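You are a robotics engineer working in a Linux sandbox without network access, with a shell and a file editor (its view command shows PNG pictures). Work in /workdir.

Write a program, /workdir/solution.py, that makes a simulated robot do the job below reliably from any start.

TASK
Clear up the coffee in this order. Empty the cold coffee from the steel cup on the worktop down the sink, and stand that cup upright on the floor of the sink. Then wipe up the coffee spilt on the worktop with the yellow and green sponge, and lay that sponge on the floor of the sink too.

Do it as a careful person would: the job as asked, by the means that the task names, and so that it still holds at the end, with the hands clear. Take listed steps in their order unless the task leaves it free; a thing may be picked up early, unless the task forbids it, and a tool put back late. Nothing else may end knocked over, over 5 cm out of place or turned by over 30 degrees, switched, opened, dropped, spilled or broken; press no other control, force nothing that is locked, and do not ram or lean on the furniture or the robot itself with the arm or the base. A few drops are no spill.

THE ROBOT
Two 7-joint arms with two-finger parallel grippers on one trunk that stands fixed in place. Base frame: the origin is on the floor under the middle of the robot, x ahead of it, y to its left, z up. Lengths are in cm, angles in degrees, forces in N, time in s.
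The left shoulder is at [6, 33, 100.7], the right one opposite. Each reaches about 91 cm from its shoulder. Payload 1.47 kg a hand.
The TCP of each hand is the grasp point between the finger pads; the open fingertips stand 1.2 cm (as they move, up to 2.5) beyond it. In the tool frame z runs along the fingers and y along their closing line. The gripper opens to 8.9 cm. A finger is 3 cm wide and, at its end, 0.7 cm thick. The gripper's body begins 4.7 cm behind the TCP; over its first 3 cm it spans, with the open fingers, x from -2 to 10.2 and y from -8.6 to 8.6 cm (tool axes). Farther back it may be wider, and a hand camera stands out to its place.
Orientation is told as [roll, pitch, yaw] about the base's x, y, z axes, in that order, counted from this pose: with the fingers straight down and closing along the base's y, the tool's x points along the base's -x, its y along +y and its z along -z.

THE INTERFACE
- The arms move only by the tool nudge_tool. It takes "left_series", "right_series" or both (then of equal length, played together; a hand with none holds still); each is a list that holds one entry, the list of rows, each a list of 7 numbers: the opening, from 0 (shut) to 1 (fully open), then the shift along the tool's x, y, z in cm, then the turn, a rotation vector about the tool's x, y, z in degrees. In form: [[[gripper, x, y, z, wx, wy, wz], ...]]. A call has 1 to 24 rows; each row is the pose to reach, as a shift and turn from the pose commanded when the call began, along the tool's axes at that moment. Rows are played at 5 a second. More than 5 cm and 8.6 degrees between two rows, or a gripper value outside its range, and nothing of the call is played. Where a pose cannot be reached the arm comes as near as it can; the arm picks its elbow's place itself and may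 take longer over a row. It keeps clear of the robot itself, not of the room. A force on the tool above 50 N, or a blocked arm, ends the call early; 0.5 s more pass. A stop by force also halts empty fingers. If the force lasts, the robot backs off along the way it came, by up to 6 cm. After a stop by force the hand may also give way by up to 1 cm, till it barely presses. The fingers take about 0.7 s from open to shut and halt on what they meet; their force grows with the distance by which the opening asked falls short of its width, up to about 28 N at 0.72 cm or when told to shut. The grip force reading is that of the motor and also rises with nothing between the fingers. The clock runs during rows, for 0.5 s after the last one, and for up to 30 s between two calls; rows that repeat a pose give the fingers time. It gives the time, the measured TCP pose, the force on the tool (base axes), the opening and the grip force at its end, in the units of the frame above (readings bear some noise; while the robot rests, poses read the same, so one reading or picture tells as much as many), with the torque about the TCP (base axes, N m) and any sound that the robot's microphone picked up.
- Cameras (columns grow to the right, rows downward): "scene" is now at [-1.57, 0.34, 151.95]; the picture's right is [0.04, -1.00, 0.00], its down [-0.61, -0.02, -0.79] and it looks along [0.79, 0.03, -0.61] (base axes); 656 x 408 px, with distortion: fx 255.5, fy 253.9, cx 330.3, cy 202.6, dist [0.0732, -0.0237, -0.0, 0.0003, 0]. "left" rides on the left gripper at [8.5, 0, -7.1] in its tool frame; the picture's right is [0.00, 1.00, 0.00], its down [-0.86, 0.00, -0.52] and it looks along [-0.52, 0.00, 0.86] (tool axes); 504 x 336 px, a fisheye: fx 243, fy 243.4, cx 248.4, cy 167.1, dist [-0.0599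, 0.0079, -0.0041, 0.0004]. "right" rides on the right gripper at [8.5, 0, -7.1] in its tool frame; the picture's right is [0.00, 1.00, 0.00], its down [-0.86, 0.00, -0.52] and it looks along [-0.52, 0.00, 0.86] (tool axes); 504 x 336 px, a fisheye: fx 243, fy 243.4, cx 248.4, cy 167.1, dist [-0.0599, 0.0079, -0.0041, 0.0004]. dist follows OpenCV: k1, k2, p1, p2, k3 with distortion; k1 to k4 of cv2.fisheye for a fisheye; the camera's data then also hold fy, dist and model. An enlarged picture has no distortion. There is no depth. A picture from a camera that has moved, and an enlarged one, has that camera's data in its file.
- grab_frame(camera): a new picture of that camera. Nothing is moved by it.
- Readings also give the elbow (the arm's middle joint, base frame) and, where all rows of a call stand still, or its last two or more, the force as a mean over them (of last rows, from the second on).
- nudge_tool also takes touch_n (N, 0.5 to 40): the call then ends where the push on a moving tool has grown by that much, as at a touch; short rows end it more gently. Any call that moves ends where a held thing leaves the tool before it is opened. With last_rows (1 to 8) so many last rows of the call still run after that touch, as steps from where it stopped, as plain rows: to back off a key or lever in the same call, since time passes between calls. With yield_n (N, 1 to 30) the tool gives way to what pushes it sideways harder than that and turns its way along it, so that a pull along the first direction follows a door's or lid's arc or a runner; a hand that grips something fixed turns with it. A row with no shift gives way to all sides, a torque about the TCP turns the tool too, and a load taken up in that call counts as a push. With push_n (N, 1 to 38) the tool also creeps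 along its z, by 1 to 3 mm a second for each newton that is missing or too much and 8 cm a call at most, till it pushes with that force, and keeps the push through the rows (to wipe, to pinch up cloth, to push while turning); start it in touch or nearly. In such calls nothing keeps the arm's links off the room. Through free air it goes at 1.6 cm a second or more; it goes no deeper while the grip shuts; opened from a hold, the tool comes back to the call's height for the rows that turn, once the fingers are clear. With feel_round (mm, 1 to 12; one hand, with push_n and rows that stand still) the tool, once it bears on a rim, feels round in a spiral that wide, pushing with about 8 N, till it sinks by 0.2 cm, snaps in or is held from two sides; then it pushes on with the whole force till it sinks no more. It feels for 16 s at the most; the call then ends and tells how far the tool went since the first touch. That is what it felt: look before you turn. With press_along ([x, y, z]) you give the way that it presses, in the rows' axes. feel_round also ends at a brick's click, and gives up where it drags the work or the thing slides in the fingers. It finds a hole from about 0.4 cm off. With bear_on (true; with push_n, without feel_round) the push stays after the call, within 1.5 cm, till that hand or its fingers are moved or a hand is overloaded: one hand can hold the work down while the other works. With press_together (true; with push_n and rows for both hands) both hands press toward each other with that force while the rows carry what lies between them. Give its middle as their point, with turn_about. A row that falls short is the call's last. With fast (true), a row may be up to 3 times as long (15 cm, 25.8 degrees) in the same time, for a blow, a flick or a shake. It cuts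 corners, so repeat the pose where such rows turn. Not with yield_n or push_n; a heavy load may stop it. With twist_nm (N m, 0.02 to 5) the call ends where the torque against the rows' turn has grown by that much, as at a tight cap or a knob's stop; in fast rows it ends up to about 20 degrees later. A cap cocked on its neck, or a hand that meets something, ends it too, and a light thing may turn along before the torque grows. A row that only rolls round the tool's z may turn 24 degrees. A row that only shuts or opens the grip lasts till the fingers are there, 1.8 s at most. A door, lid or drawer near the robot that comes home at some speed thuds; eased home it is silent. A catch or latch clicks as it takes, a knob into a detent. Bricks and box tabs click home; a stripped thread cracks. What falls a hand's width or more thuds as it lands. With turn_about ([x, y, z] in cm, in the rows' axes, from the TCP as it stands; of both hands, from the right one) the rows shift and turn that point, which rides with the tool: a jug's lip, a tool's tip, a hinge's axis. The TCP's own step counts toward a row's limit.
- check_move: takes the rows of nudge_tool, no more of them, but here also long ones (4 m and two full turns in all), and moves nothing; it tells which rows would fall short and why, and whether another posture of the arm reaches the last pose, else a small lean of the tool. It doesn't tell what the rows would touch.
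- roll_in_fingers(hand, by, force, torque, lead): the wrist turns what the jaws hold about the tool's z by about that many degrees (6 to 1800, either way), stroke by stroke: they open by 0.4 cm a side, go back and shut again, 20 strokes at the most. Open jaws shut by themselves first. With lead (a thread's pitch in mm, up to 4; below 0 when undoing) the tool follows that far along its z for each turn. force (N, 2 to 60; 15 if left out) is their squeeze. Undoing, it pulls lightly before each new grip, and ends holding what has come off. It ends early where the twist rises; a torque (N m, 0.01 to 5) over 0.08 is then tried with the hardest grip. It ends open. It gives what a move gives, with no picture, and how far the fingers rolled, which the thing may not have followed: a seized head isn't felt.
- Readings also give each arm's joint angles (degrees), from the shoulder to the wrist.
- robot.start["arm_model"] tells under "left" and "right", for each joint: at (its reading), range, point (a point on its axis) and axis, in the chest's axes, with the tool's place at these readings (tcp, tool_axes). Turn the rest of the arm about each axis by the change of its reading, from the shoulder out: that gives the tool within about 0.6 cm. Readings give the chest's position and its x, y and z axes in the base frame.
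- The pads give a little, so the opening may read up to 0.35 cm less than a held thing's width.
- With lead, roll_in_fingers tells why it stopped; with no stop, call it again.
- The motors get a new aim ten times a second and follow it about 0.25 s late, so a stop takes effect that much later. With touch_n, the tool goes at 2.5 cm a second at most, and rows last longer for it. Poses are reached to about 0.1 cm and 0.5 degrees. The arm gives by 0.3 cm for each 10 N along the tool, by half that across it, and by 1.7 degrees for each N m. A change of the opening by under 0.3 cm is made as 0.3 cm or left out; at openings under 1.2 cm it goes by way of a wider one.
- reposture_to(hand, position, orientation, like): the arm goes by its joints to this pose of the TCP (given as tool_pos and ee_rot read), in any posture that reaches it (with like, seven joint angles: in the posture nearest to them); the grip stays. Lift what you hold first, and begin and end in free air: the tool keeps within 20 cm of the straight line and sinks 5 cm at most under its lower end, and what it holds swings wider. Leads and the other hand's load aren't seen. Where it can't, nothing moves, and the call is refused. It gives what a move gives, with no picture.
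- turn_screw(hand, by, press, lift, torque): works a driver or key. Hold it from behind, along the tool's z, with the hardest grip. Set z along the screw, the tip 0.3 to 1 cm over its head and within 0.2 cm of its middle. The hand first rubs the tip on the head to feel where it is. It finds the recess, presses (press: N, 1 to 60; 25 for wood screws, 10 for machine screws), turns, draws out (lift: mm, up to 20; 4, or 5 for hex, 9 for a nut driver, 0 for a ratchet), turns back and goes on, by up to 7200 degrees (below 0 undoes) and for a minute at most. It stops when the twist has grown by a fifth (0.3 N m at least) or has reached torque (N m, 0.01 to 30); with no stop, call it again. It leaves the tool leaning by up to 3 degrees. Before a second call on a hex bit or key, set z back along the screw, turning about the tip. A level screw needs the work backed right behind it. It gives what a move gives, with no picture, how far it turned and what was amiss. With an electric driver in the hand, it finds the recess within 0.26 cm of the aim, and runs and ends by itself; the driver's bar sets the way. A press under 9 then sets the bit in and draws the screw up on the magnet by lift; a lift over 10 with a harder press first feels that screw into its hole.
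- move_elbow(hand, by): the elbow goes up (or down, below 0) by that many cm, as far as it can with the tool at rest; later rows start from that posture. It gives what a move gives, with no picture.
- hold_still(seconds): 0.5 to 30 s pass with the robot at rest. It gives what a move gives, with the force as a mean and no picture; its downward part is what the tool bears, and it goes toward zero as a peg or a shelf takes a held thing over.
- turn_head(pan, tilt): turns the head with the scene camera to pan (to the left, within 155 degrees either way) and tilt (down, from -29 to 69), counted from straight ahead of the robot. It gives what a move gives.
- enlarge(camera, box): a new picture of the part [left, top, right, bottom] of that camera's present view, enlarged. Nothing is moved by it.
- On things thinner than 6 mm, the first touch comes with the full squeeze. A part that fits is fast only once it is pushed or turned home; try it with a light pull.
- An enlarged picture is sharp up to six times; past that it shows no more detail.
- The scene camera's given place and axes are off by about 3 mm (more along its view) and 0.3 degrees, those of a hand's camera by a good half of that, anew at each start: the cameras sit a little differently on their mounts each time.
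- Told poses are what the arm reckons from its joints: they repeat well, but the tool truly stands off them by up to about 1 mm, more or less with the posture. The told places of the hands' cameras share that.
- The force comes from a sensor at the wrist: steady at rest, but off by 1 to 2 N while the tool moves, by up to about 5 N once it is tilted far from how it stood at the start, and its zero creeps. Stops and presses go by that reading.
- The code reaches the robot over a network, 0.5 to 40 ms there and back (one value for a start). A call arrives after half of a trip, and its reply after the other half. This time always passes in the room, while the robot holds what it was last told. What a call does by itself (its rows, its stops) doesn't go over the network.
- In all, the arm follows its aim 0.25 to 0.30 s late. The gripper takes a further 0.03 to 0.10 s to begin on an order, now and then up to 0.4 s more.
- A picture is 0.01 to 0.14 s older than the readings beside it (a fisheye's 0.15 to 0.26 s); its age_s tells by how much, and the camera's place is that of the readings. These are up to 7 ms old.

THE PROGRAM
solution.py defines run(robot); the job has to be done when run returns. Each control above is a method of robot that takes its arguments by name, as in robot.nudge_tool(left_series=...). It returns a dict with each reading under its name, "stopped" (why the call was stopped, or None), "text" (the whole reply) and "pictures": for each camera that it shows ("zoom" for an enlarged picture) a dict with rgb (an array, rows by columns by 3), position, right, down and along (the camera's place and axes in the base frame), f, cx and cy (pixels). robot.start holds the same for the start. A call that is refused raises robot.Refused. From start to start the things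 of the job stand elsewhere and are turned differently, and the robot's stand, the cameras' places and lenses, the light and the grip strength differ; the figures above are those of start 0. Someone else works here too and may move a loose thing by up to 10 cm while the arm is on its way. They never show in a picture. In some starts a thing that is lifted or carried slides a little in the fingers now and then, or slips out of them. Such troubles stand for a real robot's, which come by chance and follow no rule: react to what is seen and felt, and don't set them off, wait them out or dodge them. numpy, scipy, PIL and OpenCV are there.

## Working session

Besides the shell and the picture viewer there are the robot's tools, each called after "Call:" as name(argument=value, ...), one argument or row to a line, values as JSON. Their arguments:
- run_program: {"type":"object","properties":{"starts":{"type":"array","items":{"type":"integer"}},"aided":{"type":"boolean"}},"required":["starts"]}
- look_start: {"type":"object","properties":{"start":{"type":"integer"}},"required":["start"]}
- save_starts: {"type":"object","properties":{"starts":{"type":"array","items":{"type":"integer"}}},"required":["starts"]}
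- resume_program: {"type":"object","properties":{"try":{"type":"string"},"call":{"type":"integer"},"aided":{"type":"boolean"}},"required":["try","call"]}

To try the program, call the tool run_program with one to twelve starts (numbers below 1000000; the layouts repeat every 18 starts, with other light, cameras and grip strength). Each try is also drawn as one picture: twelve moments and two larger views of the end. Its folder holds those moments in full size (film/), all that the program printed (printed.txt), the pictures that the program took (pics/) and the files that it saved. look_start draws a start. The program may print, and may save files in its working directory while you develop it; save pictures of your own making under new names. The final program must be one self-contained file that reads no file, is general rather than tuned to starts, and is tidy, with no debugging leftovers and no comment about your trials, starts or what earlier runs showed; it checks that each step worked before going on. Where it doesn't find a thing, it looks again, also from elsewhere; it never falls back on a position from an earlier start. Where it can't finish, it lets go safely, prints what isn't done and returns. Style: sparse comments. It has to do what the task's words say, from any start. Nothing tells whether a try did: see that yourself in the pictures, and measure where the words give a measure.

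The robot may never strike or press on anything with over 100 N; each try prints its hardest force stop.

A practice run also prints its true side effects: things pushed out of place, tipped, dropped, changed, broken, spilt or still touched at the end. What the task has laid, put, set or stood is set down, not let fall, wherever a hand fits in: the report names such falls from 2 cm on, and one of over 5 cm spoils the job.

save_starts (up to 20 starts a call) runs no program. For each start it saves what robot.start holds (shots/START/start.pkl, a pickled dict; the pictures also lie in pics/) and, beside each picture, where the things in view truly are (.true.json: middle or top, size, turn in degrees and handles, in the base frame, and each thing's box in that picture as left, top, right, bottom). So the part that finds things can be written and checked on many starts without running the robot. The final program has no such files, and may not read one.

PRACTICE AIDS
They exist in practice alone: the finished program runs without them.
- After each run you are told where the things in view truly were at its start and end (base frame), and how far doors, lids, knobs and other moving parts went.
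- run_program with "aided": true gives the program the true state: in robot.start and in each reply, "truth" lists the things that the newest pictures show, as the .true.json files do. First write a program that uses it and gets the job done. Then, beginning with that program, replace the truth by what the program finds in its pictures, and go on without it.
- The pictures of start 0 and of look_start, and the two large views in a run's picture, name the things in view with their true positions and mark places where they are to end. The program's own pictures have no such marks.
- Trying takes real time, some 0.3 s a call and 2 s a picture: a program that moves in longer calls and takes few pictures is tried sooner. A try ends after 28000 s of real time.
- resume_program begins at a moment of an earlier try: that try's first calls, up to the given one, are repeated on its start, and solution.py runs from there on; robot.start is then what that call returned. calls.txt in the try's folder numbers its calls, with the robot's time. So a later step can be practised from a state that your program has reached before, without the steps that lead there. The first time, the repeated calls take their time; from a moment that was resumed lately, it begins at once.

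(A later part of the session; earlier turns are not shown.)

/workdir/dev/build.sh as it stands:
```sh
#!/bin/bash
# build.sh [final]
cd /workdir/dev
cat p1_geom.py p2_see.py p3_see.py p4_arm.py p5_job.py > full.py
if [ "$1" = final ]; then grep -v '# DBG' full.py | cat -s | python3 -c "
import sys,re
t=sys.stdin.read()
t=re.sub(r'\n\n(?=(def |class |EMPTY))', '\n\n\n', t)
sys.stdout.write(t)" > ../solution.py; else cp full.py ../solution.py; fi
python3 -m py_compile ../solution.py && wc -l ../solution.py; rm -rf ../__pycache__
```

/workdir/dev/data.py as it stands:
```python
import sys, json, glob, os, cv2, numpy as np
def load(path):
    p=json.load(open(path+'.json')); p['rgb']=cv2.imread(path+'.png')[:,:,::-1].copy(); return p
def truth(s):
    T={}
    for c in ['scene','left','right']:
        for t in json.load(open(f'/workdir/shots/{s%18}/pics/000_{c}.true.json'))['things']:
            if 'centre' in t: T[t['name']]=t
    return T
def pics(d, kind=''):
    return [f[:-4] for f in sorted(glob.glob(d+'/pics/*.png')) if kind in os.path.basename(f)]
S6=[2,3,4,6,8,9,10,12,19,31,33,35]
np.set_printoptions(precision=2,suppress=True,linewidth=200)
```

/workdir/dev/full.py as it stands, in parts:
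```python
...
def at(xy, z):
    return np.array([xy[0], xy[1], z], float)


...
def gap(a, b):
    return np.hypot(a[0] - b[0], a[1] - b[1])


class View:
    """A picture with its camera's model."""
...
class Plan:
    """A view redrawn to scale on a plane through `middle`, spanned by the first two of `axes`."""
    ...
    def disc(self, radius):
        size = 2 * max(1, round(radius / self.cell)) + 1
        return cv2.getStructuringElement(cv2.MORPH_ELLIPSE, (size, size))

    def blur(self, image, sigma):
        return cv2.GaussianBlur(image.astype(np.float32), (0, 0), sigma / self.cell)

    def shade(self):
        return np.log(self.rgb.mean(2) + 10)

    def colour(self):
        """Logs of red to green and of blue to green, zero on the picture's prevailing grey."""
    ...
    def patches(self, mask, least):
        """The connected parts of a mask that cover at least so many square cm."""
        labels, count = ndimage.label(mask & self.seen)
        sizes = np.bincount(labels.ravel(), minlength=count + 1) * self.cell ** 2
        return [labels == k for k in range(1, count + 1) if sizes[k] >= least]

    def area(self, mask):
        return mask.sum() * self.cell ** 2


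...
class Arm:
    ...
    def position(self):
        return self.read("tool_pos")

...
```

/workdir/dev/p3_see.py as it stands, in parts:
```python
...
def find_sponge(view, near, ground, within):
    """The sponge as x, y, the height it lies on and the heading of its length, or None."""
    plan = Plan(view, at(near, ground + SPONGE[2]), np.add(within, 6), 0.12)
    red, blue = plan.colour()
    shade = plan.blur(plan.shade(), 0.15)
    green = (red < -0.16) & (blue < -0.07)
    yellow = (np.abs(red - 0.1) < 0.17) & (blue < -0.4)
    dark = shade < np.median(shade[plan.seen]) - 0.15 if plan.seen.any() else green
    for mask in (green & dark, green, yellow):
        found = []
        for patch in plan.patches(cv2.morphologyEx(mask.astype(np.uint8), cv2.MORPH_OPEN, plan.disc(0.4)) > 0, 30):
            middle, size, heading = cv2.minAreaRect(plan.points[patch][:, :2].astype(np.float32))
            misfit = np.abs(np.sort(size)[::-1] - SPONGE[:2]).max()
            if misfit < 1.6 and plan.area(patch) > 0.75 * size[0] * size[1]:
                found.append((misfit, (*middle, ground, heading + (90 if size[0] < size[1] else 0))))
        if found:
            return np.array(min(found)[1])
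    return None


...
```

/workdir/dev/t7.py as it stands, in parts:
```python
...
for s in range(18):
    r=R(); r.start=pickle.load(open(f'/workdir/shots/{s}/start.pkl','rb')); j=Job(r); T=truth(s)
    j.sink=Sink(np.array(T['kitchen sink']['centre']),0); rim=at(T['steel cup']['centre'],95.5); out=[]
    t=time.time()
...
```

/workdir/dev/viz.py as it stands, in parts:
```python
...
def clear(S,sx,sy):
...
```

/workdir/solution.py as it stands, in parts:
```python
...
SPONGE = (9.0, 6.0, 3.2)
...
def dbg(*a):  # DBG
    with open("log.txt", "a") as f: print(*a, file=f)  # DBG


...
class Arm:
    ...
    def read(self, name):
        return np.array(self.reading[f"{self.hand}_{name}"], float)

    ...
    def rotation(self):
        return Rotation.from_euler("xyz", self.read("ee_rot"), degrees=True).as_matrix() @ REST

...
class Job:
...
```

View /workdir/dev/v/a.png

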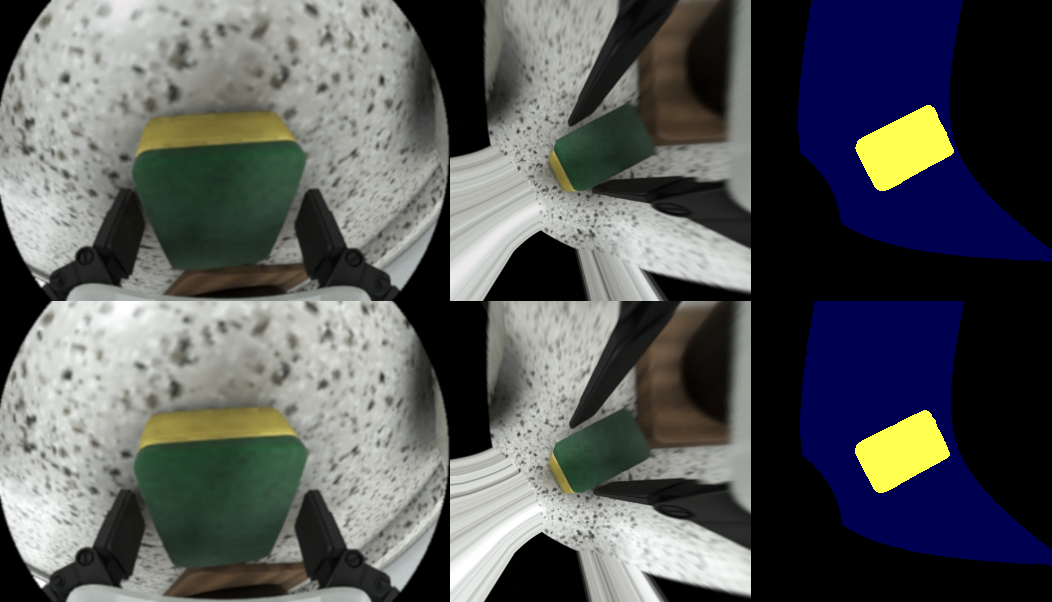

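```bash
cd /workdir/dev; cat > t13.py <<'EOF'
from data import *
import full as S
out={}
for d in sorted(glob.glob('/workdir/runs/01[12]_*'))+sorted(glob.glob('/workdir/runs/009_*')):
    st=int(d.split('start')[-1]); T=truth(st); sp=np.array(T['sponge']['centre']); sk=np.array(T['kitchen sink']['centre'])
    for p in pics(d,'right')[1:]:
        v=S.View(load(p))
        ground=88; near=sp
        if v.position[1]>sk[1]-32: ground=70.2; near=sk+(-6.5,-21.5,0)
        elif S.gap(v.position,sp)>18: continue
        plan=S.Plan(v,S.at(near,ground+3.2),18,0.12)
        red,blue=plan.colour(); shade=plan.blur(plan.shade(),.15)
        green=(red<-0.16)&(blue<-0.07); dark=shade<np.median(shade[plan.seen])-.15
        res=[]
        for name,mask in (('gd',green&dark),('g',green)):
            for patch in plan.patches(cv2.morphologyEx(mask.astype(np.uint8), cv2.MORPH_OPEN, plan.disc(0.4)) > 0, 30):
                m,sz,h=cv2.minAreaRect(plan.points[patch][:, :2].astype(np.float32))
                if S.gap(m,near)<(2 if ground>80 else 4): res.append(sorted(sz)[::-1]+[plan.area(patch)/sz[0]/sz[1]])
            if res: break
        hgt=v.position[2]-ground
        key=('sink' if ground<80 else 'top', 'hi' if hgt>19 else 'mid' if hgt>13.5 else 'low')
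        if res: out.setdefault(key,[]).append(res[0]+[st])
for k,v in out.items():
    v=np.array(v); print(k,len(v),v[:,:3].min(0),np.median(v[:,:3],axis=0),v[:,:3].max(0), v[np.argsort(-v[:,0])[:5]][:,[0,1,3]].tolist())
EOF
python3 t13.py 2>&1 | cut -c1-400
```

```text
('top', 'hi') 38 [9.28 6.3  0.97] [9.42 6.41 0.98] [9.69 6.6  0.99] [[9.691252708435059, 6.499952793121338, 102.0], [9.676572799682617, 6.602838516235352, 103.0], [9.668217658996582, 6.479228496551514, 102.0], [9.664091110229492, 6.582786560058594, 75.0], [9.663472175598145, 6.494173049926758, 77.0]]
('top', 'mid') 36 [9.09 6.08 0.97] [9.44 6.37 0.98] [9.99 6.73 0.99] [[9.987467765808105, 6.650859832763672, 102.0], [9.914812088012695, 6.61173677444458, 102.0], [9.883671760559082, 6.727207183837891, 104.0], [9.824536323547363, 6.587045669555664, 54.0], [9.72862720489502, 6.5175018310546875, 69.0]]
('top', 'low') 40 [6.21 5.98 0.72] [9.51 6.38 0.96] [12.36  7.32  0.98] [[12.359994888305664, 7.319998741149902, 105.0], [12.119998931884766, 7.1999969482421875, 105.0], [11.999998092651367, 6.839999198913574, 69.0], [11.879997253417969, 6.960002899169922, 69.0], [10.679466247558594, 6.976536273956299, 102.0]]
('sink', 'hi') 35 [8.58 5.79 0.65] [9.53 6.24 0.95] [9.8  6.41 0.97] [[9.802311897277832, 6.393986225128174, 109.0], [9.720697402954102, 6.311270713806152, 104.0], [9.711122512817383, 6.407041549682617, 54.0], [9.678778648376465, 6.414338111877441, 103.0], [9.67470932006836, 6.2662353515625, 107.0]]
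```

```bash
cd /workdir/dev; python3 - <<'EOF'
import re
t=open('p3_see.py').read()
t=t.replace("""            misfit = np.abs(np.sort(size)[::-1] - SPONGE[:2]).max()
            if misfit < 1.6 and""","""            misfit = np.abs(np.sort(size)[::-1] / SPONGE[:2] - 1.05).max()
            if misfit < 0.25 and""")
open('p3_see.py','w').write(t)
import pickle,json
keys={}
for s in range(18):
    d=pickle.load(open(f'/workdir/shots/{s}/start.pkl','rb')); keys[s]=list(map(float,d['left_tool_pos']))
open('inject.py','w').write('''

KEYS = %r
SCEN = {11:'A',13:'B',14:'C',15:'D',16:'E',17:'F',0:'G',3:'H',10:'I',9:'G'}
_run, _play = run, Arm.play
_cands, _sponge = cup_candidates, find_sponge
STATE = {}
def drop(arm, up):
    STATE['done'] = True
    dbg("INJECT", STATE['s'])
    grip = arm.grip
    d = (up * Z) @ arm.rotation
    rows = [[1,0,0,0,0,0,0]]*3 + [[1,*(d/2),0,0,0],[1,*d,0,0,0],[grip,*d,0,0,0],[grip,*d,0,0,0],[grip,*d,0,0,0],[grip,*d,0,0,0]]
    arm.reading = arm.robot.nudge_tool(**{arm.hand+'_series':[[list(map(float,r)) for r in rows]]})
    _play(arm, arm.position[None], arm.rotation[None])
def play(arm, positions, rotations, **o):
    s = STATE['s']
    if arm.load and not STATE.get('done'):
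        key = arm.hand + arm.load
        n = STATE[key] = STATE.get(key, 0) + 1
        if s=='A' and key=='rightsponge' and n==2: drop(arm, 4)
        if s=='B' and key=='rightsponge' and n==5: drop(arm, 4)
        if s=='C' and key=='rightsponge' and 'touch_n' in o and arm.has_been_in_sink: drop(arm, 0)
        if s=='D' and key=='rightsponge' and arm.has_been_in_sink and arm.position[1] > STATE['job'].sink.middle[1]-40:
            k=len(positions)*3//5; _play(arm, positions[:k], rotations[:k]); drop(arm, 0)
        if s=='E' and key=='leftcup' and n==2: drop(arm, 7)
        if s=='F' and key=='leftcup' and n==6: drop(arm, 0)
        if s=='H' and key=='rightcup' and n==3: drop(arm, 7)
        if s=='I' and key=='leftcup' and 'touch_n' in o: drop(arm, 0)
    _play(arm, positions, rotations, **o)
Arm.play = play
def cup_candidates(view, *a):
    r = _cands(view, *a)
    return [r[0] + (-5, -8, 0)] + r[1:] if STATE['s']=='G' else r
def find_sponge(view, *a):
    r = _sponge(view, *a)
    return r + (-6, 7, 0, 25) if STATE['s']=='G' and r is not None and not view.fisheye else r
_init = Job.__init__
def init(self, robot):
    _init(self, robot); STATE['job'] = self
Job.__init__ = init
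def run(robot):
    n = min(KEYS, key=lambda k: np.linalg.norm(np.subtract(KEYS[k], robot.start['left_tool_pos'])))
    STATE.clear(); STATE['s'] = SCEN[n]
    print('scenario', n, SCEN[n])
    _run(robot)
''' % keys)
print(keys)
EOF
./build.sh; cat inject.py >> ../solution.py; python3 -m py_compile ../solution.py; rm -rf ../__pycache__
```

```text
{0: [37.4, 11.67, 118.32], 1: [37.05, 12.6, 118.89], 2: [36.62, 13.77, 121.65], 3: [37.9, 9.87, 120.0], 4: [35.95, 15.62, 119.3], 5: [30.8, 8.73, 125.74], 6: [35.62, 16.25, 123.25], 7: [37.98, 9.54, 119.49], 8: [46.0, 4.92, 123.81], 9: [37.88, 9.99, 117.14], 10: [37.69, 10.35, 120.38], 11: [31.32, 6.81, 123.68], 12: [36.84, 13.02, 124.31], 13: [36.79, 13.43, 119.82], 14: [31.65, 5.34, 123.16], 15: [36.49, 14.36, 115.26], 16: [37.08, 12.55, 122.36], 17: [37.25, 11.92, 116.58]}
913 ../solution.py
```

Call:
run_program(
  starts=[11,13,14,15,16,17,0,3,10,9],
)

```text
start 11: the program ran to its end; ended at 189 s after 94 calls; force stops 0; side effects: none; picture: runs/013_start11/film.png
truly, at the start (base frame, cm): steel cup middle [65.7, -17.8, 91.8], turned 147.0 degrees; kitchen sink middle [66.5, 28.5, 78.5], turned -90.0 degrees; kitchen sink top [62.0, 28.5, 70.2], turned -90.0 degrees; sponge middle [61.3, -50.8, 89.6]; green rag middle [51.0, -15.1, 88.1], its own corners [[44.5, -9.1, 88.1], [47.8, -23.4, 88.1], [57.5, -21.1, 88.1], [54.1, -6.9, 88.1]], 100% lying open
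truly, at the end (base frame, cm): steel cup middle [61.1, 32.2, 74.0], turned 115.0 degrees; kitchen sink middle [66.5, 28.5, 78.5], turned -90.0 degrees; kitchen sink top [62.0, 28.5, 70.2], turned -90.0 degrees; sponge middle [59.4, 7.5, 71.8]; pink rimmed food box middle [59.0, 69.3, 96.9], turned -90.0 degrees; mint dish cloth middle [60.2, 70.8, 97.9], its own corners [[52.9, 74.2, 101.5], [54.0, 66.0, 93.2], [64.4, 66.7, 101.7], [66.0, 73.8, 101.0]], 71% lying open; steel rice bowl middle [56.5, 80.5, 95.4], turned -90.0 degrees
truly, parts that move: tap spout turns from -35 (shut) to 70 (open) degrees: 0 at the start, 0 to 0 on the way, 0 at the end; tap lever turns from 0 (shut) to 55 (open) degrees: 0 at the start, 0 to 0 on the way, 0 at the end; top kitchen drawer slides from 0 (shut) to 400 (open) mm: 0 at the start, 0 to 0 on the way, 0 at the end; dish soap pump slides from 0 (shut) to 12 (open) mm: -0 at the start, -0 to -0 on the way, -0 at the end; right sink cupboard door turns from 0 (shut) to 100 (open) degrees: 0 at the start, 0 to 0 on the way, 0 at the end; left sink cupboard door turns from 0 (shut) to 100 (open) degrees: 0 at the start, 0 to 0 on the way, 0 at the end
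scenario 11 A
Trying again: the sponge slipped out of the fingers.
All done.

start 13: the program ran to its end; ended at 159 s after 85 calls; force stops 0; side effects: none; picture: runs/013_start13/film.png
truly, at the start (base frame, cm): steel cup middle [68.7, -14.3, 91.8], turned -135.0 degrees; kitchen sink middle [66.5, 28.5, 78.5], turned -90.0 degrees; kitchen sink top [62.0, 28.5, 70.2], turned -90.0 degrees; sponge middle [67.2, -38.1, 89.6]; green rag middle [51.0, -15.1, 88.1], its own corners [[44.5, -9.1, 88.1], [47.8, -23.4, 88.1], [57.5, -21.1, 88.1], [54.1, -6.9, 88.1]], 100% lying open; tap spout middle [77.3, 16.8, 113.6], turned to 0.0 degrees (shut -35.0, open 70.0)
truly, at the end (base frame, cm): steel cup middle [61.6, 31.5, 74.0], turned 169.0 degrees; kitchen sink middle [66.5, 28.5, 78.5], turned -90.0 degrees; kitchen sink top [62.0, 28.5, 70.2], turned -90.0 degrees; sponge middle [60.1, 6.8, 71.8]; pink rimmed food box middle [59.0, 69.3, 96.9], turned -90.0 degrees; mint dish cloth middle [60.2, 70.8, 97.9], its own corners [[52.9, 74.2, 101.5], [54.0, 66.0, 93.2], [64.4, 66.7, 101.7], [66.0, 73.8, 101.0]], 71% lying open; steel rice bowl middle [56.5, 80.5, 95.4], turned -90.0 degrees
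truly, parts that move: tap spout turns from -35 (shut) to 70 (open) degrees: 0 at the start, 0 to 0 on the way, 0 at the end; tap lever turns from 0 (shut) to 55 (open) degrees: 0 at the start, 0 to 0 on the way, 0 at the end; top kitchen drawer slides from 0 (shut) to 400 (open) mm: 0 at the start, 0 to 0 on the way, 0 at the end; dish soap pump slides from 0 (shut) to 12 (open) mm: -0 at the start, -0 to -0 on the way, -0 at the end; right sink cupboard door turns from 0 (shut) to 100 (open) degrees: 0 at the start, 0 to 0 on the way, 0 at the end; left sink cupboard door turns from 0 (shut) to 100 (open) degrees: 0 at the start, 0 to 0 on the way, 0 at the end
scenario 13 B
Trying again: the sponge slipped out of the fingers.
All done.

start 14: the program ran to its end; ended at 196 s after 96 calls; force stops 0; side effects: spare sponge was dropped, not set down; sponge was let fall 20 cm into its place; picture: runs/013_start14/film.png
truly, at the start (base frame, cm): steel cup middle [66.5, -16.5, 91.8], turned 15.0 degrees; kitchen sink middle [66.5, 23.5, 78.5], turned -90.0 degrees; kitchen sink top [62.0, 23.5, 70.2], turned -90.0 degrees; sponge middle [62.0, -55.4, 89.6]; green rag middle [51.0, -20.1, 88.1], its own corners [[44.5, -14.1, 88.1], [47.8, -28.4, 88.1], [57.5, -26.1, 88.1], [54.1, -11.9, 88.1]], 100% lying open
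truly, at the end (base frame, cm): steel cup middle [61.1, 26.9, 74.0], turned -15.0 degrees; kitchen sink middle [66.5, 23.5, 78.5], turned -90.0 degrees; kitchen sink top [62.0, 23.5, 70.2], turned -90.0 degrees; sponge middle [59.4, 1.9, 71.8]; pink rimmed food box middle [59.0, 64.3, 96.9], turned -90.0 degrees; mint dish cloth middle [60.2, 65.8, 97.9], its own corners [[52.9, 69.2, 101.5], [54.0, 61.0, 93.2], [64.4, 61.7, 101.7], [66.0, 68.8, 101.0]], 71% lying open; steel rice bowl middle [56.5, 75.5, 95.4], turned -90.0 degrees; drinking flask cap middle [69.5, 72.8, 109.4], turned -90.0 degrees; steel cup middle [55.0, 86.5, 96.5], turned -90.0 degrees
truly, parts that move: tap spout turns from -35 (shut) to 70 (open) degrees: 0 at the start, 0 to 0 on the way, 0 at the end; tap lever turns from 0 (shut) to 55 (open) degrees: 0 at the start, 0 to 0 on the way, 0 at the end; dish soap pump slides from 0 (shut) to 12 (open) mm: -0 at the start, -0 to -0 on the way, -0 at the end; right sink cupboard door turns from 0 (shut) to 100 (open) degrees: 0 at the start, 0 to 0 on the way, 0 at the end; left sink cupboard door turns from 0 (shut) to 100 (open) degrees: 0 at the start, 0 to 0 on the way, 0 at the end; top kitchen drawer slides from 0 (shut) to 400 (open) mm: 0 at the start, 0 to 0 on the way, 0 at the end
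scenario 14 C
Trying again: the sponge slipped out of the fingers.
All done.

start 15: the program ran to its end; ended at 277 s after 149 calls; force stops 0; side effects: none; picture: runs/013_start15/film.png
truly, at the start (base frame, cm): steel cup middle [64.4, -15.6, 91.8], turned -146.0 degrees; kitchen sink middle [66.5, 33.5, 78.5], turned -90.0 degrees; kitchen sink top [62.0, 33.5, 70.2], turned -90.0 degrees; sponge middle [53.3, -42.5, 89.6]; green rag middle [51.0, -10.1, 88.1], its own corners [[44.5, -4.1, 88.1], [47.8, -18.4, 88.1], [57.5, -16.1, 88.1], [54.1, -1.9, 88.1]], 100% lying open; tap spout middle [77.3, 21.8, 113.6], turned to 0.0 degrees (shut -35.0, open 70.0)
truly, at the end (base frame, cm): steel cup middle [61.1, 36.0, 74.0], turned 170.0 degrees; kitchen sink middle [66.5, 33.5, 78.5], turned -90.0 degrees; kitchen sink top [62.0, 33.5, 70.2], turned -90.0 degrees; sponge middle [59.7, 24.2, 71.8]; pink rimmed food box middle [59.0, 74.3, 96.9], turned -90.0 degrees; mint dish cloth middle [60.2, 75.8, 97.9], its own corners [[52.9, 79.2, 101.5], [54.0, 71.0, 93.2], [64.4, 71.7, 101.7], [66.0, 78.8, 101.0]], 71% lying open
truly, parts that move: tap spout turns from -35 (shut) to 70 (open) degrees: 0 at the start, 0 to 0 on the way, 0 at the end; tap lever turns from 0 (shut) to 55 (open) degrees: 0 at the start, 0 to 0 on the way, 0 at the end; top kitchen drawer slides from 0 (shut) to 400 (open) mm: 0 at the start, 0 to 0 on the way, 0 at the end; dish soap pump slides from 0 (shut) to 12 (open) mm: -0 at the start, -0 to -0 on the way, -0 at the end; right sink cupboard door turns from 0 (shut) to 100 (open) degrees: 0 at the start, 0 to 0 on the way, 0 at the end; left sink cupboard door turns from 0 (shut) to 100 (open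) degrees: 0 at the start, 0 to 0 on the way, 0 at the end
scenario 15 D
Trying again: the sponge slipped out of the fingers.
Trying again: the sponge was not found.
Trying again: the sponge was not found.
Trying again: the sponge was not found.
Stopped: the sponge was not found.
Not done: lay the sponge in the sink.

start 16: the program ran to its end; ended at 198 s after 95 calls; force stops 0; side effects: none; picture: runs/013_start16/film.png
truly, at the start (base frame, cm): steel cup middle [59.7, -16.4, 91.8], turned 95.0 degrees; kitchen sink middle [61.5, 33.5, 78.5], turned -90.0 degrees; kitchen sink top [57.0, 33.5, 70.2], turned -90.0 degrees; sponge middle [62.3, -34.3, 89.6]; green rag middle [46.0, -10.1, 88.1], its own corners [[39.5, -4.1, 88.1], [42.8, -18.4, 88.1], [52.5, -16.0, 88.1], [49.1, -1.9, 88.1]], 100% lying open; tap spout middle [72.3, 21.8, 113.6], turned to 0.0 degrees (shut -35.0, open 70.0)
truly, at the end (base frame, cm): steel cup middle [55.3, 37.0, 74.0], turned 63.0 degrees; kitchen sink middle [61.5, 33.5, 78.5], turned -90.0 degrees; kitchen sink top [57.0, 33.5, 70.2], turned -90.0 degrees; sponge middle [53.6, 12.4, 71.8]; pink rimmed food box middle [54.0, 74.3, 96.9], turned -90.0 degrees; mint dish cloth middle [55.2, 75.8, 97.9], its own corners [[47.9, 79.2, 101.5], [49.0, 71.0, 93.2], [59.4, 71.7, 101.7], [61.0, 78.9, 101.0]], 71% lying open; steel rice bowl middle [51.5, 85.5, 95.4], turned -90.0 degrees; long spoon middle [69.6, 73.0, 103.6], turned -90.0 degrees
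truly, parts that move: tap spout turns from -35 (shut) to 70 (open) degrees: 0 at the start, 0 to 0 on the way, 0 at the end; tap lever turns from 0 (shut) to 55 (open) degrees: 0 at the start, 0 to 0 on the way, 0 at the end; top kitchen drawer slides from 0 (shut) to 400 (open) mm: 0 at the start, 0 to 0 on the way, 0 at the end; dish soap pump slides from 0 (shut) to 12 (open) mm: -0 at the start, -0 to -0 on the way, -0 at the end; right sink cupboard door turns from 0 (shut) to 100 (open) degrees: 0 at the start, 0 to 0 on the way, 0 at the end; left sink cupboard door turns from 0 (shut) to 100 (open) degrees: 0 at the start, 0 to 0 on the way, 0 at the end
scenario 16 E
Trying again: the cup slipped out of the fingers.
All done.

start 17: the program ran to its end; ended at 194 s after 97 calls; force stops 0; side effects: none; picture: runs/013_start17/film.png
truly, at the start (base frame, cm): steel cup middle [61.9, -18.8, 91.8], turned -98.0 degrees; kitchen sink middle [61.5, 33.5, 78.5], turned -90.0 degrees; kitchen sink top [57.0, 33.5, 70.2], turned -90.0 degrees; sponge middle [47.7, -47.1, 89.6]; tap spout middle [72.3, 21.8, 113.6], turned to 0.0 degrees (shut -35.0, open 70.0); green rag middle [46.0, -10.1, 88.1], its own corners [[39.5, -4.1, 88.1], [42.8, -18.4, 88.1], [52.5, -16.0, 88.1], [49.1, -1.9, 88.1]], 100% lying open; pressure cooker lid middle [55.5, -93.5, 109.9], turned -125.0 degrees; pressure cooker middle [55.5, -93.5, 100.0], turned -125.0 degrees
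truly, at the end (base frame, cm): steel cup middle [54.6, 37.0, 74.0], turned -147.0 degrees; kitchen sink middle [61.5, 33.5, 78.5], turned -90.0 degrees; kitchen sink top [57.0, 33.5, 70.2], turned -90.0 degrees; sponge middle [53.3, 12.5, 71.8]; pink rimmed food box middle [54.0, 74.3, 96.9], turned -90.0 degrees; mint dish cloth middle [55.2, 75.8, 97.9], its own corners [[47.9, 79.2, 101.5], [49.0, 71.0, 93.2], [59.4, 71.7, 101.7], [61.0, 78.9, 101.0]], 71% lying open; steel rice bowl middle [51.5, 85.5, 95.4], turned -90.0 degrees
truly, parts that move: tap spout turns from -35 (shut) to 70 (open) degrees: 0 at the start, 0 to 0 on the way, 0 at the end; tap lever turns from 0 (shut) to 55 (open) degrees: 0 at the start, 0 to 0 on the way, 0 at the end; top kitchen drawer slides from 0 (shut) to 400 (open) mm: 0 at the start, 0 to 0 on the way, 0 at the end; dish soap pump slides from 0 (shut) to 12 (open) mm: -0 at the start, -0 to -0 on the way, -0 at the end; right sink cupboard door turns from 0 (shut) to 100 (open) degrees: 0 at the start, 0 to 0 on the way, 0 at the end; left sink cupboard door turns from 0 (shut) to 100 (open) degrees: 0 at the start, 0 to 0 on the way, 0 at the end
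scenario 17 F
Trying again: the cup slid down in the fingers.
All done.

start 0: the program ran to its end; ended at 260 s after 159 calls; force stops 0; side effects: spilled 5 ml or g; steel cup was dropped, not set down; spare sponge was laid on the spill, not wiped over it; something was spilt; picture: runs/013_start0/film.png
truly, at the start (base frame, cm): steel cup middle [63.5, -22.1, 91.8], turned 107.0 degrees; kitchen sink middle [66.5, 28.5, 78.5], turned -90.0 degrees; kitchen sink top [62.0, 28.5, 70.2], turned -90.0 degrees; sponge middle [57.0, -51.6, 89.6]; green rag middle [51.0, -15.1, 88.1], its own corners [[44.5, -9.1, 88.1], [47.8, -23.4, 88.1], [57.5, -21.1, 88.1], [54.1, -6.9, 88.1]], 100% lying open; tap spout middle [77.3, 16.8, 113.6], turned to 0.0 degrees (shut -35.0, open 70.0)
truly, at the end (base frame, cm): steel cup middle [55.9, 14.0, 74.0], turned -169.0 degrees; kitchen sink middle [66.5, 28.5, 78.5], turned -90.0 degrees; kitchen sink top [62.0, 28.5, 70.2], turned -90.0 degrees; sponge middle [57.0, -51.6, 89.6]; pink rimmed food box middle [59.0, 69.3, 96.9], turned -90.0 degrees; mint dish cloth middle [60.2, 70.8, 97.9], its own corners [[52.9, 74.2, 101.5], [54.0, 66.0, 93.2], [64.4, 66.7, 101.7], [66.0, 73.8, 101.0]], 71% lying open; steel rice bowl middle [56.5, 80.5, 95.4], turned -90.0 degrees
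truly, parts that move: tap spout turns from -35 (shut) to 70 (open) degrees: 0 at the start, 0 to 0 on the way, 0 at the end; top kitchen drawer slides from 0 (shut) to 400 (open) mm: 0 at the start, 0 to 0 on the way, 0 at the end; tap lever turns from 0 (shut) to 55 (open) degrees: 0 at the start, 0 to 0 on the way, 0 at the end; dish soap pump slides from 0 (shut) to 12 (open) mm: -0 at the start, -0 to -0 on the way, -0 at the end
scenario 0 G
Trying again: the cup slipped out of the fingers.
Trying again: the cup was not found within reach.
Trying again: the cup was not found within reach.
Trying again: the cup was not found within reach.
Stopped: the cup was not found within reach.
Not done: empty the cup down the sink, stand the cup in the sink, wipe up the spill, lay the sponge in the sink.

start 3: the program ran to its end; ended at 193 s after 95 calls; force stops 0; side effects: none; picture: runs/013_start3/film.png
truly, at the start (base frame, cm): steel cup middle [71.1, -19.0, 91.8], turned 40.0 degrees; kitchen sink middle [71.5, 28.5, 78.5], turned -90.0 degrees; sponge middle [66.9, -53.3, 89.6]; green rag middle [56.0, -15.1, 88.1], its own corners [[49.5, -9.1, 88.1], [52.8, -23.4, 88.1], [62.5, -21.1, 88.1], [59.1, -6.9, 88.1]], 100% lying open
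truly, at the end (base frame, cm): steel cup middle [67.0, 32.0, 74.0], turned 1.0 degrees; kitchen sink middle [71.5, 28.5, 78.5], turned -90.0 degrees; kitchen sink top [67.0, 28.5, 70.2], turned -90.0 degrees; sponge middle [67.0, 7.4, 71.8]; pink rimmed food box middle [64.0, 69.3, 96.9], turned -90.0 degrees; mint dish cloth middle [65.2, 70.8, 97.9], its own corners [[57.9, 74.2, 101.5], [59.0, 66.0, 93.2], [69.4, 66.7, 101.7], [71.0, 73.8, 101.0]], 71% lying open
truly, parts that move: tap lever turns from 0 (shut) to 55 (open) degrees: 0 at the start, 0 to 0 on the way, 0 at the end; tap spout turns from -35 (shut) to 70 (open) degrees: 0 at the start, 0 to 0 on the way, 0 at the end; top kitchen drawer slides from 0 (shut) to 400 (open) mm: 0 at the start, 0 to 0 on the way, 0 at the end; dish soap pump slides from 0 (shut) to 12 (open) mm: -0 at the start, -0 to -0 on the way, -0 at the end; right sink cupboard door turns from 0 (shut) to 100 (open) degrees: 0 at the start, 0 to 0 on the way, 0 at the end; left sink cupboard door turns from 0 (shut) to 100 (open) degrees: 0 at the start, 0 to 0 on the way, 0 at the end
scenario 3 H
Trying again: the cup slipped out of the fingers.
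All done.

start 10: the program ran to its end; ended at 201 s after 127 calls; force stops 0; side effects: steel cup tipped; steel cup was dropped, not set down; spare sponge was laid on the spill, not wiped over it; picture: runs/013_start10/film.png
truly, at the start (base frame, cm): steel cup middle [64.7, -21.6, 91.8], turned 79.0 degrees; kitchen sink middle [61.5, 28.5, 78.5], turned -90.0 degrees; kitchen sink top [57.0, 28.5, 70.2], turned -90.0 degrees; sponge middle [46.4, -44.7, 89.6]; green rag middle [46.0, -15.1, 88.1], its own corners [[39.5, -9.1, 88.1], [42.8, -23.4, 88.1], [52.5, -21.1, 88.1], [49.1, -6.9, 88.1]], 100% lying open; tap spout middle [72.3, 16.8, 113.6], turned to 0.0 degrees (shut -35.0, open 70.0)
truly, at the end (base frame, cm): steel cup middle [50.0, 9.8, 73.4], turned -169.0 degrees; kitchen sink middle [61.5, 28.5, 78.5], turned -90.0 degrees; kitchen sink top [57.0, 28.5, 70.2], turned -90.0 degrees; sponge middle [46.4, -44.7, 89.6]; pink rimmed food box middle [54.0, 69.3, 96.9], turned -90.0 degrees; mint dish cloth middle [55.2, 70.8, 97.9], its own corners [[47.9, 74.2, 101.5], [49.0, 66.0, 93.2], [59.4, 66.7, 101.7], [61.0, 73.8, 101.0]], 71% lying open; steel rice bowl middle [51.5, 80.5, 95.4], turned -90.0 degrees; long spoon middle [69.6, 68.0, 103.6], turned -90.0 degrees; empty drinking flask middle [64.5, 77.6, 101.6], turned -90.0 degrees; long spoon middle [71.0, 68.0, 103.6], turned -90.0 degrees
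truly, parts that move: tap spout turns from -35 (shut) to 70 (open) degrees: 0 at the start, 0 to 0 on the way, 0 at the end; tap lever turns from 0 (shut) to 55 (open) degrees: 0 at the start, 0 to 0 on the way, 0 at the end; top kitchen drawer slides from 0 (shut) to 400 (open) mm: 0 at the start, 0 to 0 on the way, 0 at the end; dish soap pump slides from 0 (shut) to 12 (open) mm: -0 at the start, -0 to -0 on the way, -0 at the end; right sink cupboard door turns from 0 (shut) to 100 (open) degrees: 0 at the start, 0 to 0 on the way, 0 at the end
scenario 10 I
Trying again: the cup slipped out of the fingers.
Trying again: the cup was not found within reach.
Trying again: the cup was not found within reach.
Trying again: the cup was not found within reach.
Stopped: the cup was not found within reach.
Not done: empty the cup down the sink, stand the cup in the sink, wipe up the spill, lay the sponge in the sink.

start 9: the program ran to its end; ended at 164 s after 82 calls; force stops 0; side effects: none; picture: runs/013_start9/film.png
truly, at the start (base frame, cm): steel cup middle [65.6, -14.7, 91.8], turned 12.0 degrees; kitchen sink middle [66.5, 23.5, 78.5], turned -90.0 degrees; kitchen sink top [62.0, 23.5, 70.2], turned -90.0 degrees; sponge middle [65.5, -52.1, 89.6]; green rag middle [51.0, -20.1, 88.1], its own corners [[44.5, -14.1, 88.1], [47.8, -28.4, 88.1], [57.5, -26.1, 88.1], [54.1, -11.9, 88.1]], 100% lying open; tap spout middle [77.3, 11.8, 113.6], turned to 0.0 degrees (shut -35.0, open 70.0)
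truly, at the end (base frame, cm): steel cup middle [61.3, 25.5, 74.0], turned -11.0 degrees; kitchen sink middle [66.5, 23.5, 78.5], turned -90.0 degrees; kitchen sink top [62.0, 23.5, 70.2], turned -90.0 degrees; sponge middle [59.9, 1.2, 71.8]; pink rimmed food box middle [59.0, 64.3, 96.9], turned -90.0 degrees; mint dish cloth middle [60.2, 65.8, 97.9], its own corners [[52.9, 69.2, 101.5], [54.0, 61.0, 93.2], [64.4, 61.7, 101.7], [66.0, 68.8, 101.0]], 71% lying open; steel rice bowl middle [56.5, 75.5, 95.4], turned -90.0 degrees; drinking flask cap middle [69.5, 72.8, 109.4], turned -90.0 degrees; steel cup middle [55.0, 86.5, 96.5], turned -90.0 degrees
truly, parts that move: tap spout turns from -35 (shut) to 70 (open) degrees: 0 at the start, 0 to 0 on the way, 0 at the end; tap lever turns from 0 (shut) to 55 (open) degrees: 0 at the start, 0 to 0 on the way, 0 at the end; dish soap pump slides from 0 (shut) to 12 (open) mm: -0 at the start, -0 to -0 on the way, -0 at the end; right sink cupboard door turns from 0 (shut) to 100 (open) degrees: 0 at the start, 0 to 0 on the way, 0 at the end; left sink cupboard door turns from 0 (shut) to 100 (open) degrees: 0 at the start, 0 to 0 on the way, 0 at the end; top kitchen drawer slides from 0 (shut) to 400 (open) mm: 0 at the start, 0 to 0 on the way, 0 at the end
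scenario 9 G
All done.
```

```bash
cd /workdir; head -42 runs/013_start0/log.txt | cut -c1-260; echo ------; head -60 runs/013_start17/log.txt | cut -c1-220; grep -c INJECT runs/013_*/log.txt
```

```text
3.4 r swing [ 29. -59. 120.] [-48 -28   0 107   0  91  -4] F [0.2 0.3 0. ] o 8.88 0.1  
6.8 l swing [ 29.  59. 120.] [-49 -28   0 108   0  91  -4] F [ 0.   0.  -0.1] o 8.88 0.0  
sink 0.72 [66.8 28. ] 0.0
cups [array([ 58.8, -30.4,  95.5]), array([ 48. , -29.4,  95.5]), array([52.7, -1.2, 95.5])]
10.3 r swing [ 46.8 -34.  113. ] [ -2 -30  -1 126   5  63 -14] F [0.  0.7 0. ] o 8.88 0.0  
11.8 r 4  [ 54.6 -30.5 105. ] [ -3 -13   5 124   2  49  -1] F [-0.2  0.7 -0.2] o 8.88 0.1  
  ring 0.77
  seen 0 [ 63.6 -21.9  95.5]
13.0 r 3  [ 59.4 -22.7 105.1] [  1  -2  10 112   0  50   0] F [ 0.1  0.7 -0.3] o 8.88 0.0  
  ring 0.87
  seen 0 [ 63.7 -22.   95.5]
14.4 r 3  [ 62.  -22.3  98.2] [  2   5  10 115  -1  40   1] F [-0.2  0.7  0. ] o 8.88 0.1  
  ring 0.8
  seen 1 [ 63.6 -22.1  95.5]
17.1 r 10 {'touch_n': 4} [ 63.6 -22.1  93.6] [  2  12   9 115  -3  33   2] F [ 0.1  0.8 -0.1] o 8.88 0.0  
  ring 0.7
  seen 2 [ 63.3 -21.8  95.5]
18.8 r 1  [ 63.6 -22.   93.5] [  2  12   9 115  -3  33   2] F [-0.1  0.8  0.1] o 7.36 26.7  
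19.9 r 3  [ 63.6 -22.1  95.5] [  2  10   9 114  -3  36   2] F [-0.1  0.7 -1.2] o 7.36 27.5  
21.7 r 6  [ 64.8 -15.   95.5] [  6  15  12 107  -5  38   4] F [ 0.1  0.7 -1.2] o 7.24 24.9  
24.2 r 16 {'touch_n': 3} [ 64.8 -14.9  93.5] [  7  17  11 108  -6  35   4] F [-0.2  0.8 -1.2] o 7.24 24.6 STOP stopped in row 10 (right hand): the force on the tool changed by as much as was asked; the commanded pose now lies on the row's line, as far along as
25.1 r 1  [ 64.8 -14.9  93.6] [  7  17  11 108  -6  35   4] F [-0.1  0.7  0. ] o 8.84 0.0  
26.6 r 5  [ 61.1 -16.2 104. ] [  5   4  12 107  -2  49   1] F [-0.1  0.6 -0.3] o 8.84 0.0  
28.8 r 8  [ 46.8 -34.  112.8] [ -2 -30  -2 126   5  63 -15] F [-0.5  1.   0. ] o 8.84 0.1  
30.4 r swing [ 29.  -59.1 120. ] [-48 -28  -1 108   0  90  -4] F [0.  0.6 0. ] o 8.84 0.1  
32.8 l swing [ 42.8   7.  113. ] [ 35 -31   2 133  -5  43   9] F [ 1.2  0.9 -0.8] o 8.88 0.2  
35.0 l 8  [ 60.3 -11.5 105. ] [37 23  3 84 -2 43  1] F [ 0.6  0.4 -0.2] o 8.88 0.0  
  ring 0.81
  seen 0 [ 65.  -15.6  95.5]
36.3 l 3  [ 63.6 -14.5  98.5] [37 35  3 77 -3 38  1] F [0.6 0.4 0. ] o 8.88 0.0  
  ring 0.82
  seen 1 [ 64.7 -15.5  95.5]
39.3 l 12 {'touch_n': 4} [ 65.4 -16.2  93.3] [38 44  3 72 -3 35  2] F [ 1.   0.3 -0.6] o 8.88 0.0  
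  ring 0.62
  seen 2 [ 64.6 -15.2  95.5]
41.1 l 1  [ 65.4 -16.2  93.2] [38 44  3 72 -3 35  2] F [ 0.5  0.5 -0.7] o 6.88 26.8  
42.2 l 3  [ 65.4 -16.2  95.3] [38 42  3 70 -3 38  2] F [ 0.8  0.2 -2.1] o 6.88 27.0  
43.2 l 2  [ 64.8 -13.9  95.3] [36 38  4 78 -2 35  1] F [ 0.5  0.4 -1.9] o 6.88 26.5  
46.5 l 15  [61.   4.4 95.2] [ 20  13   7 116   8  22 -15] F [ 0.8  0.2 -0.7] o 0.0 22.4 STOP stopped in row 14 (left hand): the held thing left the tool; the commanded pose is now the measured one 
RETRY the cup slipped out of the fingers
47.9 l 1  [61.   4.4 95.2] [ 20  13   7 116   8  22 -15] F [ 1.   0.3 -0.6] o 8.88 0.1  
49.8 l 6  [ 47.8   4.4 110. ] [ 23 -17  10 124   6  43  -6] F [ 0.5  0.3 -0.7] o 8.88 0.0  
------
3.5 r swing [ 29. -59. 120.] [-49 -28   0 108   0  90  -4] F [-0.1  0.1  0.1] o 8.89 0.1  
7.0 l swing [ 29.  59. 120.] [-48 -28   0 107   0  91  -4] F [-0.1  0.1 -0.2] o 8.89 0.1  
sink 0.61 [60. 34.] 0.0
cups [array([ 61. , -18.2,  95.5]), array([47.2,  3.6, 95.5]), array([ 42.7, -24.3,  95.5])]
10.9 l swing [ 36.   13.  112.9] [ 33 -50   2 144  -2  51   5] F [-0.1 -0.1 -0.5] o 8.89 0.0  
13.7 l 11  [ 56.8 -14.5 105.2] [37 22  8 87 -4 42  2] F [-0.3  0.   0. ] o 8.89 0.1  
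  ring 0.84
  seen 0 [ 61.8 -19.1  95.5]
15.2 l 3  [ 60.6 -17.7  98.2] [38 35  7 78 -6 38  4] F [ 0.   0.2 -0.3] o 8.89 0.1  
  ring 0.8
  seen 1 [ 61.7 -18.7  95.5]
18.1 l 11 {'touch_n': 4} [ 62.4 -19.4  93.6] [39 43  6 72 -7 35  4] F [-0.2  0.4 -0.2] o 8.89 0.1  
  ring 0.65
  seen 2 [ 61.7 -18.7  95.5]
19.7 l 1  [ 62.5 -19.4  93.6] [39 43  6 72 -7 35  4] F [-0.1  0.9 -0.1] o 7.21 23.5  
20.9 l 3  [ 62.4 -19.5  95.6] [39 42  6 70 -7 38  4] F [-0.2  0.1 -1.6] o 7.21 23.7  
24.0 l 10  [58.1 -7.9 95.7] [ 28  20  10 105  -1  25  -5] F [-0.7  0.8  1.9] o 6.89 22.9  
RETRY the cup slid down in the fingers
25.1 l 16 {'touch_n': 3} [58.1 -7.9 95.7] [ 28  20  10 105  -1  25  -5] F [-0.3  0.1  0.7] o 6.83 22.4 STOP stopped in row 3 (left hand): the force on the tool changed by as much as was asked; the commanded pose now lies
26.3 l 16 {'touch_n': 6} [58.1 -7.9 95.7] [ 28  20  10 105  -1  25  -5] F [ 0.1 -0.1  0.4] o 6.83 21.8 STOP stopped in row 4 (left hand): the force on the tool changed by as much as was asked; the commanded pose now lies
27.3 l 1  [58.1 -7.9 95.7] [ 29  20  10 105  -2  25  -4] F [-0.3  0.4 -0.3] o 8.86 0.0  
28.8 l 4  [ 54.6  -4.6 104. ] [ 26   6  11 109   2  35  -7] F [-0.1 -0.1 -0.3] o 8.86 0.0  
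31.0 l 8  [ 36.   13.1 112.9] [ 24 -50   7 144   7  51  -2] F [-0.2  0.2 -0.2] o 8.86 0.1  
33.1 l swing [ 29.  59. 120.] [-49 -28   0 107   1  91  -4] F [-0.2  0.2 -0.2] o 8.86 0.1  
cups [array([57.1, -7.2, 95.5]), array([47.2,  3.6, 95.5]), array([ 42.7, -24.2,  95.5])]
35.6 l swing [ 36.  13. 113.] [ 33 -50   1 144  -2  51   5] F [-0.3  0.5 -0.4] o 8.86 0.0  
38.6 l 8  [ 52.7  -3.6 105.1] [ 35   2   3 113   0  36   0] F [ 0.1  0.1 -0.6] o 8.86 0.0  
  ring 0.82
  seen 0 [58.  -7.7 95.5]
40.1 l 3  [56.6 -6.7 98.3] [ 35  14   3 108  -1  28   1] F [ 0.2  0.1 -0.4] o 8.86 0.0  
  ring 0.83
  seen 1 [57.9 -7.7 95.5]
43.3 l 12 {'touch_n': 4} [58.7 -8.3 93.4] [ 35  23   3 105  -2  23   2] F [-0.3  0.2 -0.3] o 8.86 0.1  
  ring 0.62
  seen 2 [57.8 -7.8 95.5]
46.0 l 1  [58.7 -8.3 93.5] [ 35  23   3 105  -2  23   1] F [-0.3  0.5  1. ] o 6.89 23.6  
47.1 l 3  [58.7 -8.3 95.4] [ 35  21   3 104  -2  25   1] F [ 0.1  0.  -1.5] o 6.89 23.7  
INJECT F
51.1 l 1  [58.7 -8.3 95.5] [ 35  21   3 104  -2  25   1] F [-0.3  0.3 -0.3] o 6.96 23.7  
54.6 l 15  [54.  11.  95.4] [ 22  -3   2 135  16  19 -24] F [ 0.1  0.  -0.5] o 6.93 23.6  
56.3 l 5  [54. 11. 91.] [ 23   2   2 138  23  12 -31] F [ 0.  -0.1 -0.1] o 6.93 23.4  
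59.5 l 13  [54.  11.  91.1] [ 30  12  -3 113  -8  52  68] F [-0.2  0.2 -0.2] o 6.93 23.7  
62.8 l 13  [54. 11. 91.] [ 33  14  -9 108   3  57 133] F [-0.1  0.2  0.1] o 6.93 23.0  
66.2 l 14  [56.1 10.  86.3] [ 14  14   3 125  70  32  69] F [-0.1  0.2 -0.6] o 6.83 21.3  
69.6 l 14  [59. 10. 91.] [  1  23   3 124 105  70  31] F [ 0.4  0.  -0.8] o 6.83 20.7  
in hand [-0.5  0.  -0.2 15. ] 0.31
77.7 l 17  [54. 11. 91.] [ 31  14  -6 108   0  57 102] F [-0.2  0.3  0.1] o 6.83 20.4  
81.7 l 17  [54.  11.1 91. ] [ 22   2   4 138  23  12 -30] F [-0.1  0.3 -0.2] o 6.83 20.7  
83.9 l 8  [55.4 35.9 88. ] [  -2   14  -14  118   40   59 -120] F [ 0.   0.1 -0.1] o 6.75 19.9  
in hand [-0.7  0.2 -0.6 12. ] 0.31
86.8 l 3  [55.1 36.  88. ] [   6   10  -15  120   19   51 -100] F [-0.2  0.2 -0.1] o 6.75 19.5  
91.1 l 19 {'touch_n': 6} [55.1 35.9 78.7] [   7   21  -15  123   28   39 -108] F [ 0.   0.2 -0.2] o 6.75 19.4  
92.7 l 19 {'touch_n': 3} [55.2 36.  77.8] [   7   22  -14  123   28   38 -109] F [-0.2  0.4  0. ] o 6.75 19.2 STOP stopped in row 5 (left hand): the force on the tool changed by as much as was asked; the commanded pose n
93.8 l 16 {'touch_n': 6} [55.2 36.  77.8] [   7   22  -14  123   28   38 -109] F [0.1 0.5 0.3] o 6.75 19.3 STOP stopped in row 3 (left hand): the force on the tool changed by as much as was asked; the commanded pose now 
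94.7 l 1  [55.1 36.  77.8] [   7   22  -14  123   28   38 -109] F [-0.2  0.2  0. ] o 8.89 0.1  
96.5 l 6  [54.6 38.7 91. ] [   6    8  -18  118   17   56 -102] F [-0.2  0.3 -0.2] o 8.89 0.1  
  ring 0.81
coffee 0.0 [-5.5  2.9 77.7]
97.6 l 2  [54.5 39.6 95. ] [   5    5  -18  114   15   62 -100] F [-0.1  0.1 -0.5] o 8.89 0.1  
99.3 l 6  [ 41.   39.4 110.1] [  3 -24 -17 118   5  85 -92] F [-0.3  0.2 -0.1] o 8.89 0.0  
runs/013_start0/log.txt:0
runs/013_start10/log.txt:1
runs/013_start11/log.txt:1
runs/013_start13/log.txt:1
runs/013_start14/log.txt:1
runs/013_start15/log.txt:1
runs/013_start16/log.txt:1
runs/013_start17/log.txt:1
runs/013_start3/log.txt:1
runs/013_start9/log.txt:0
```

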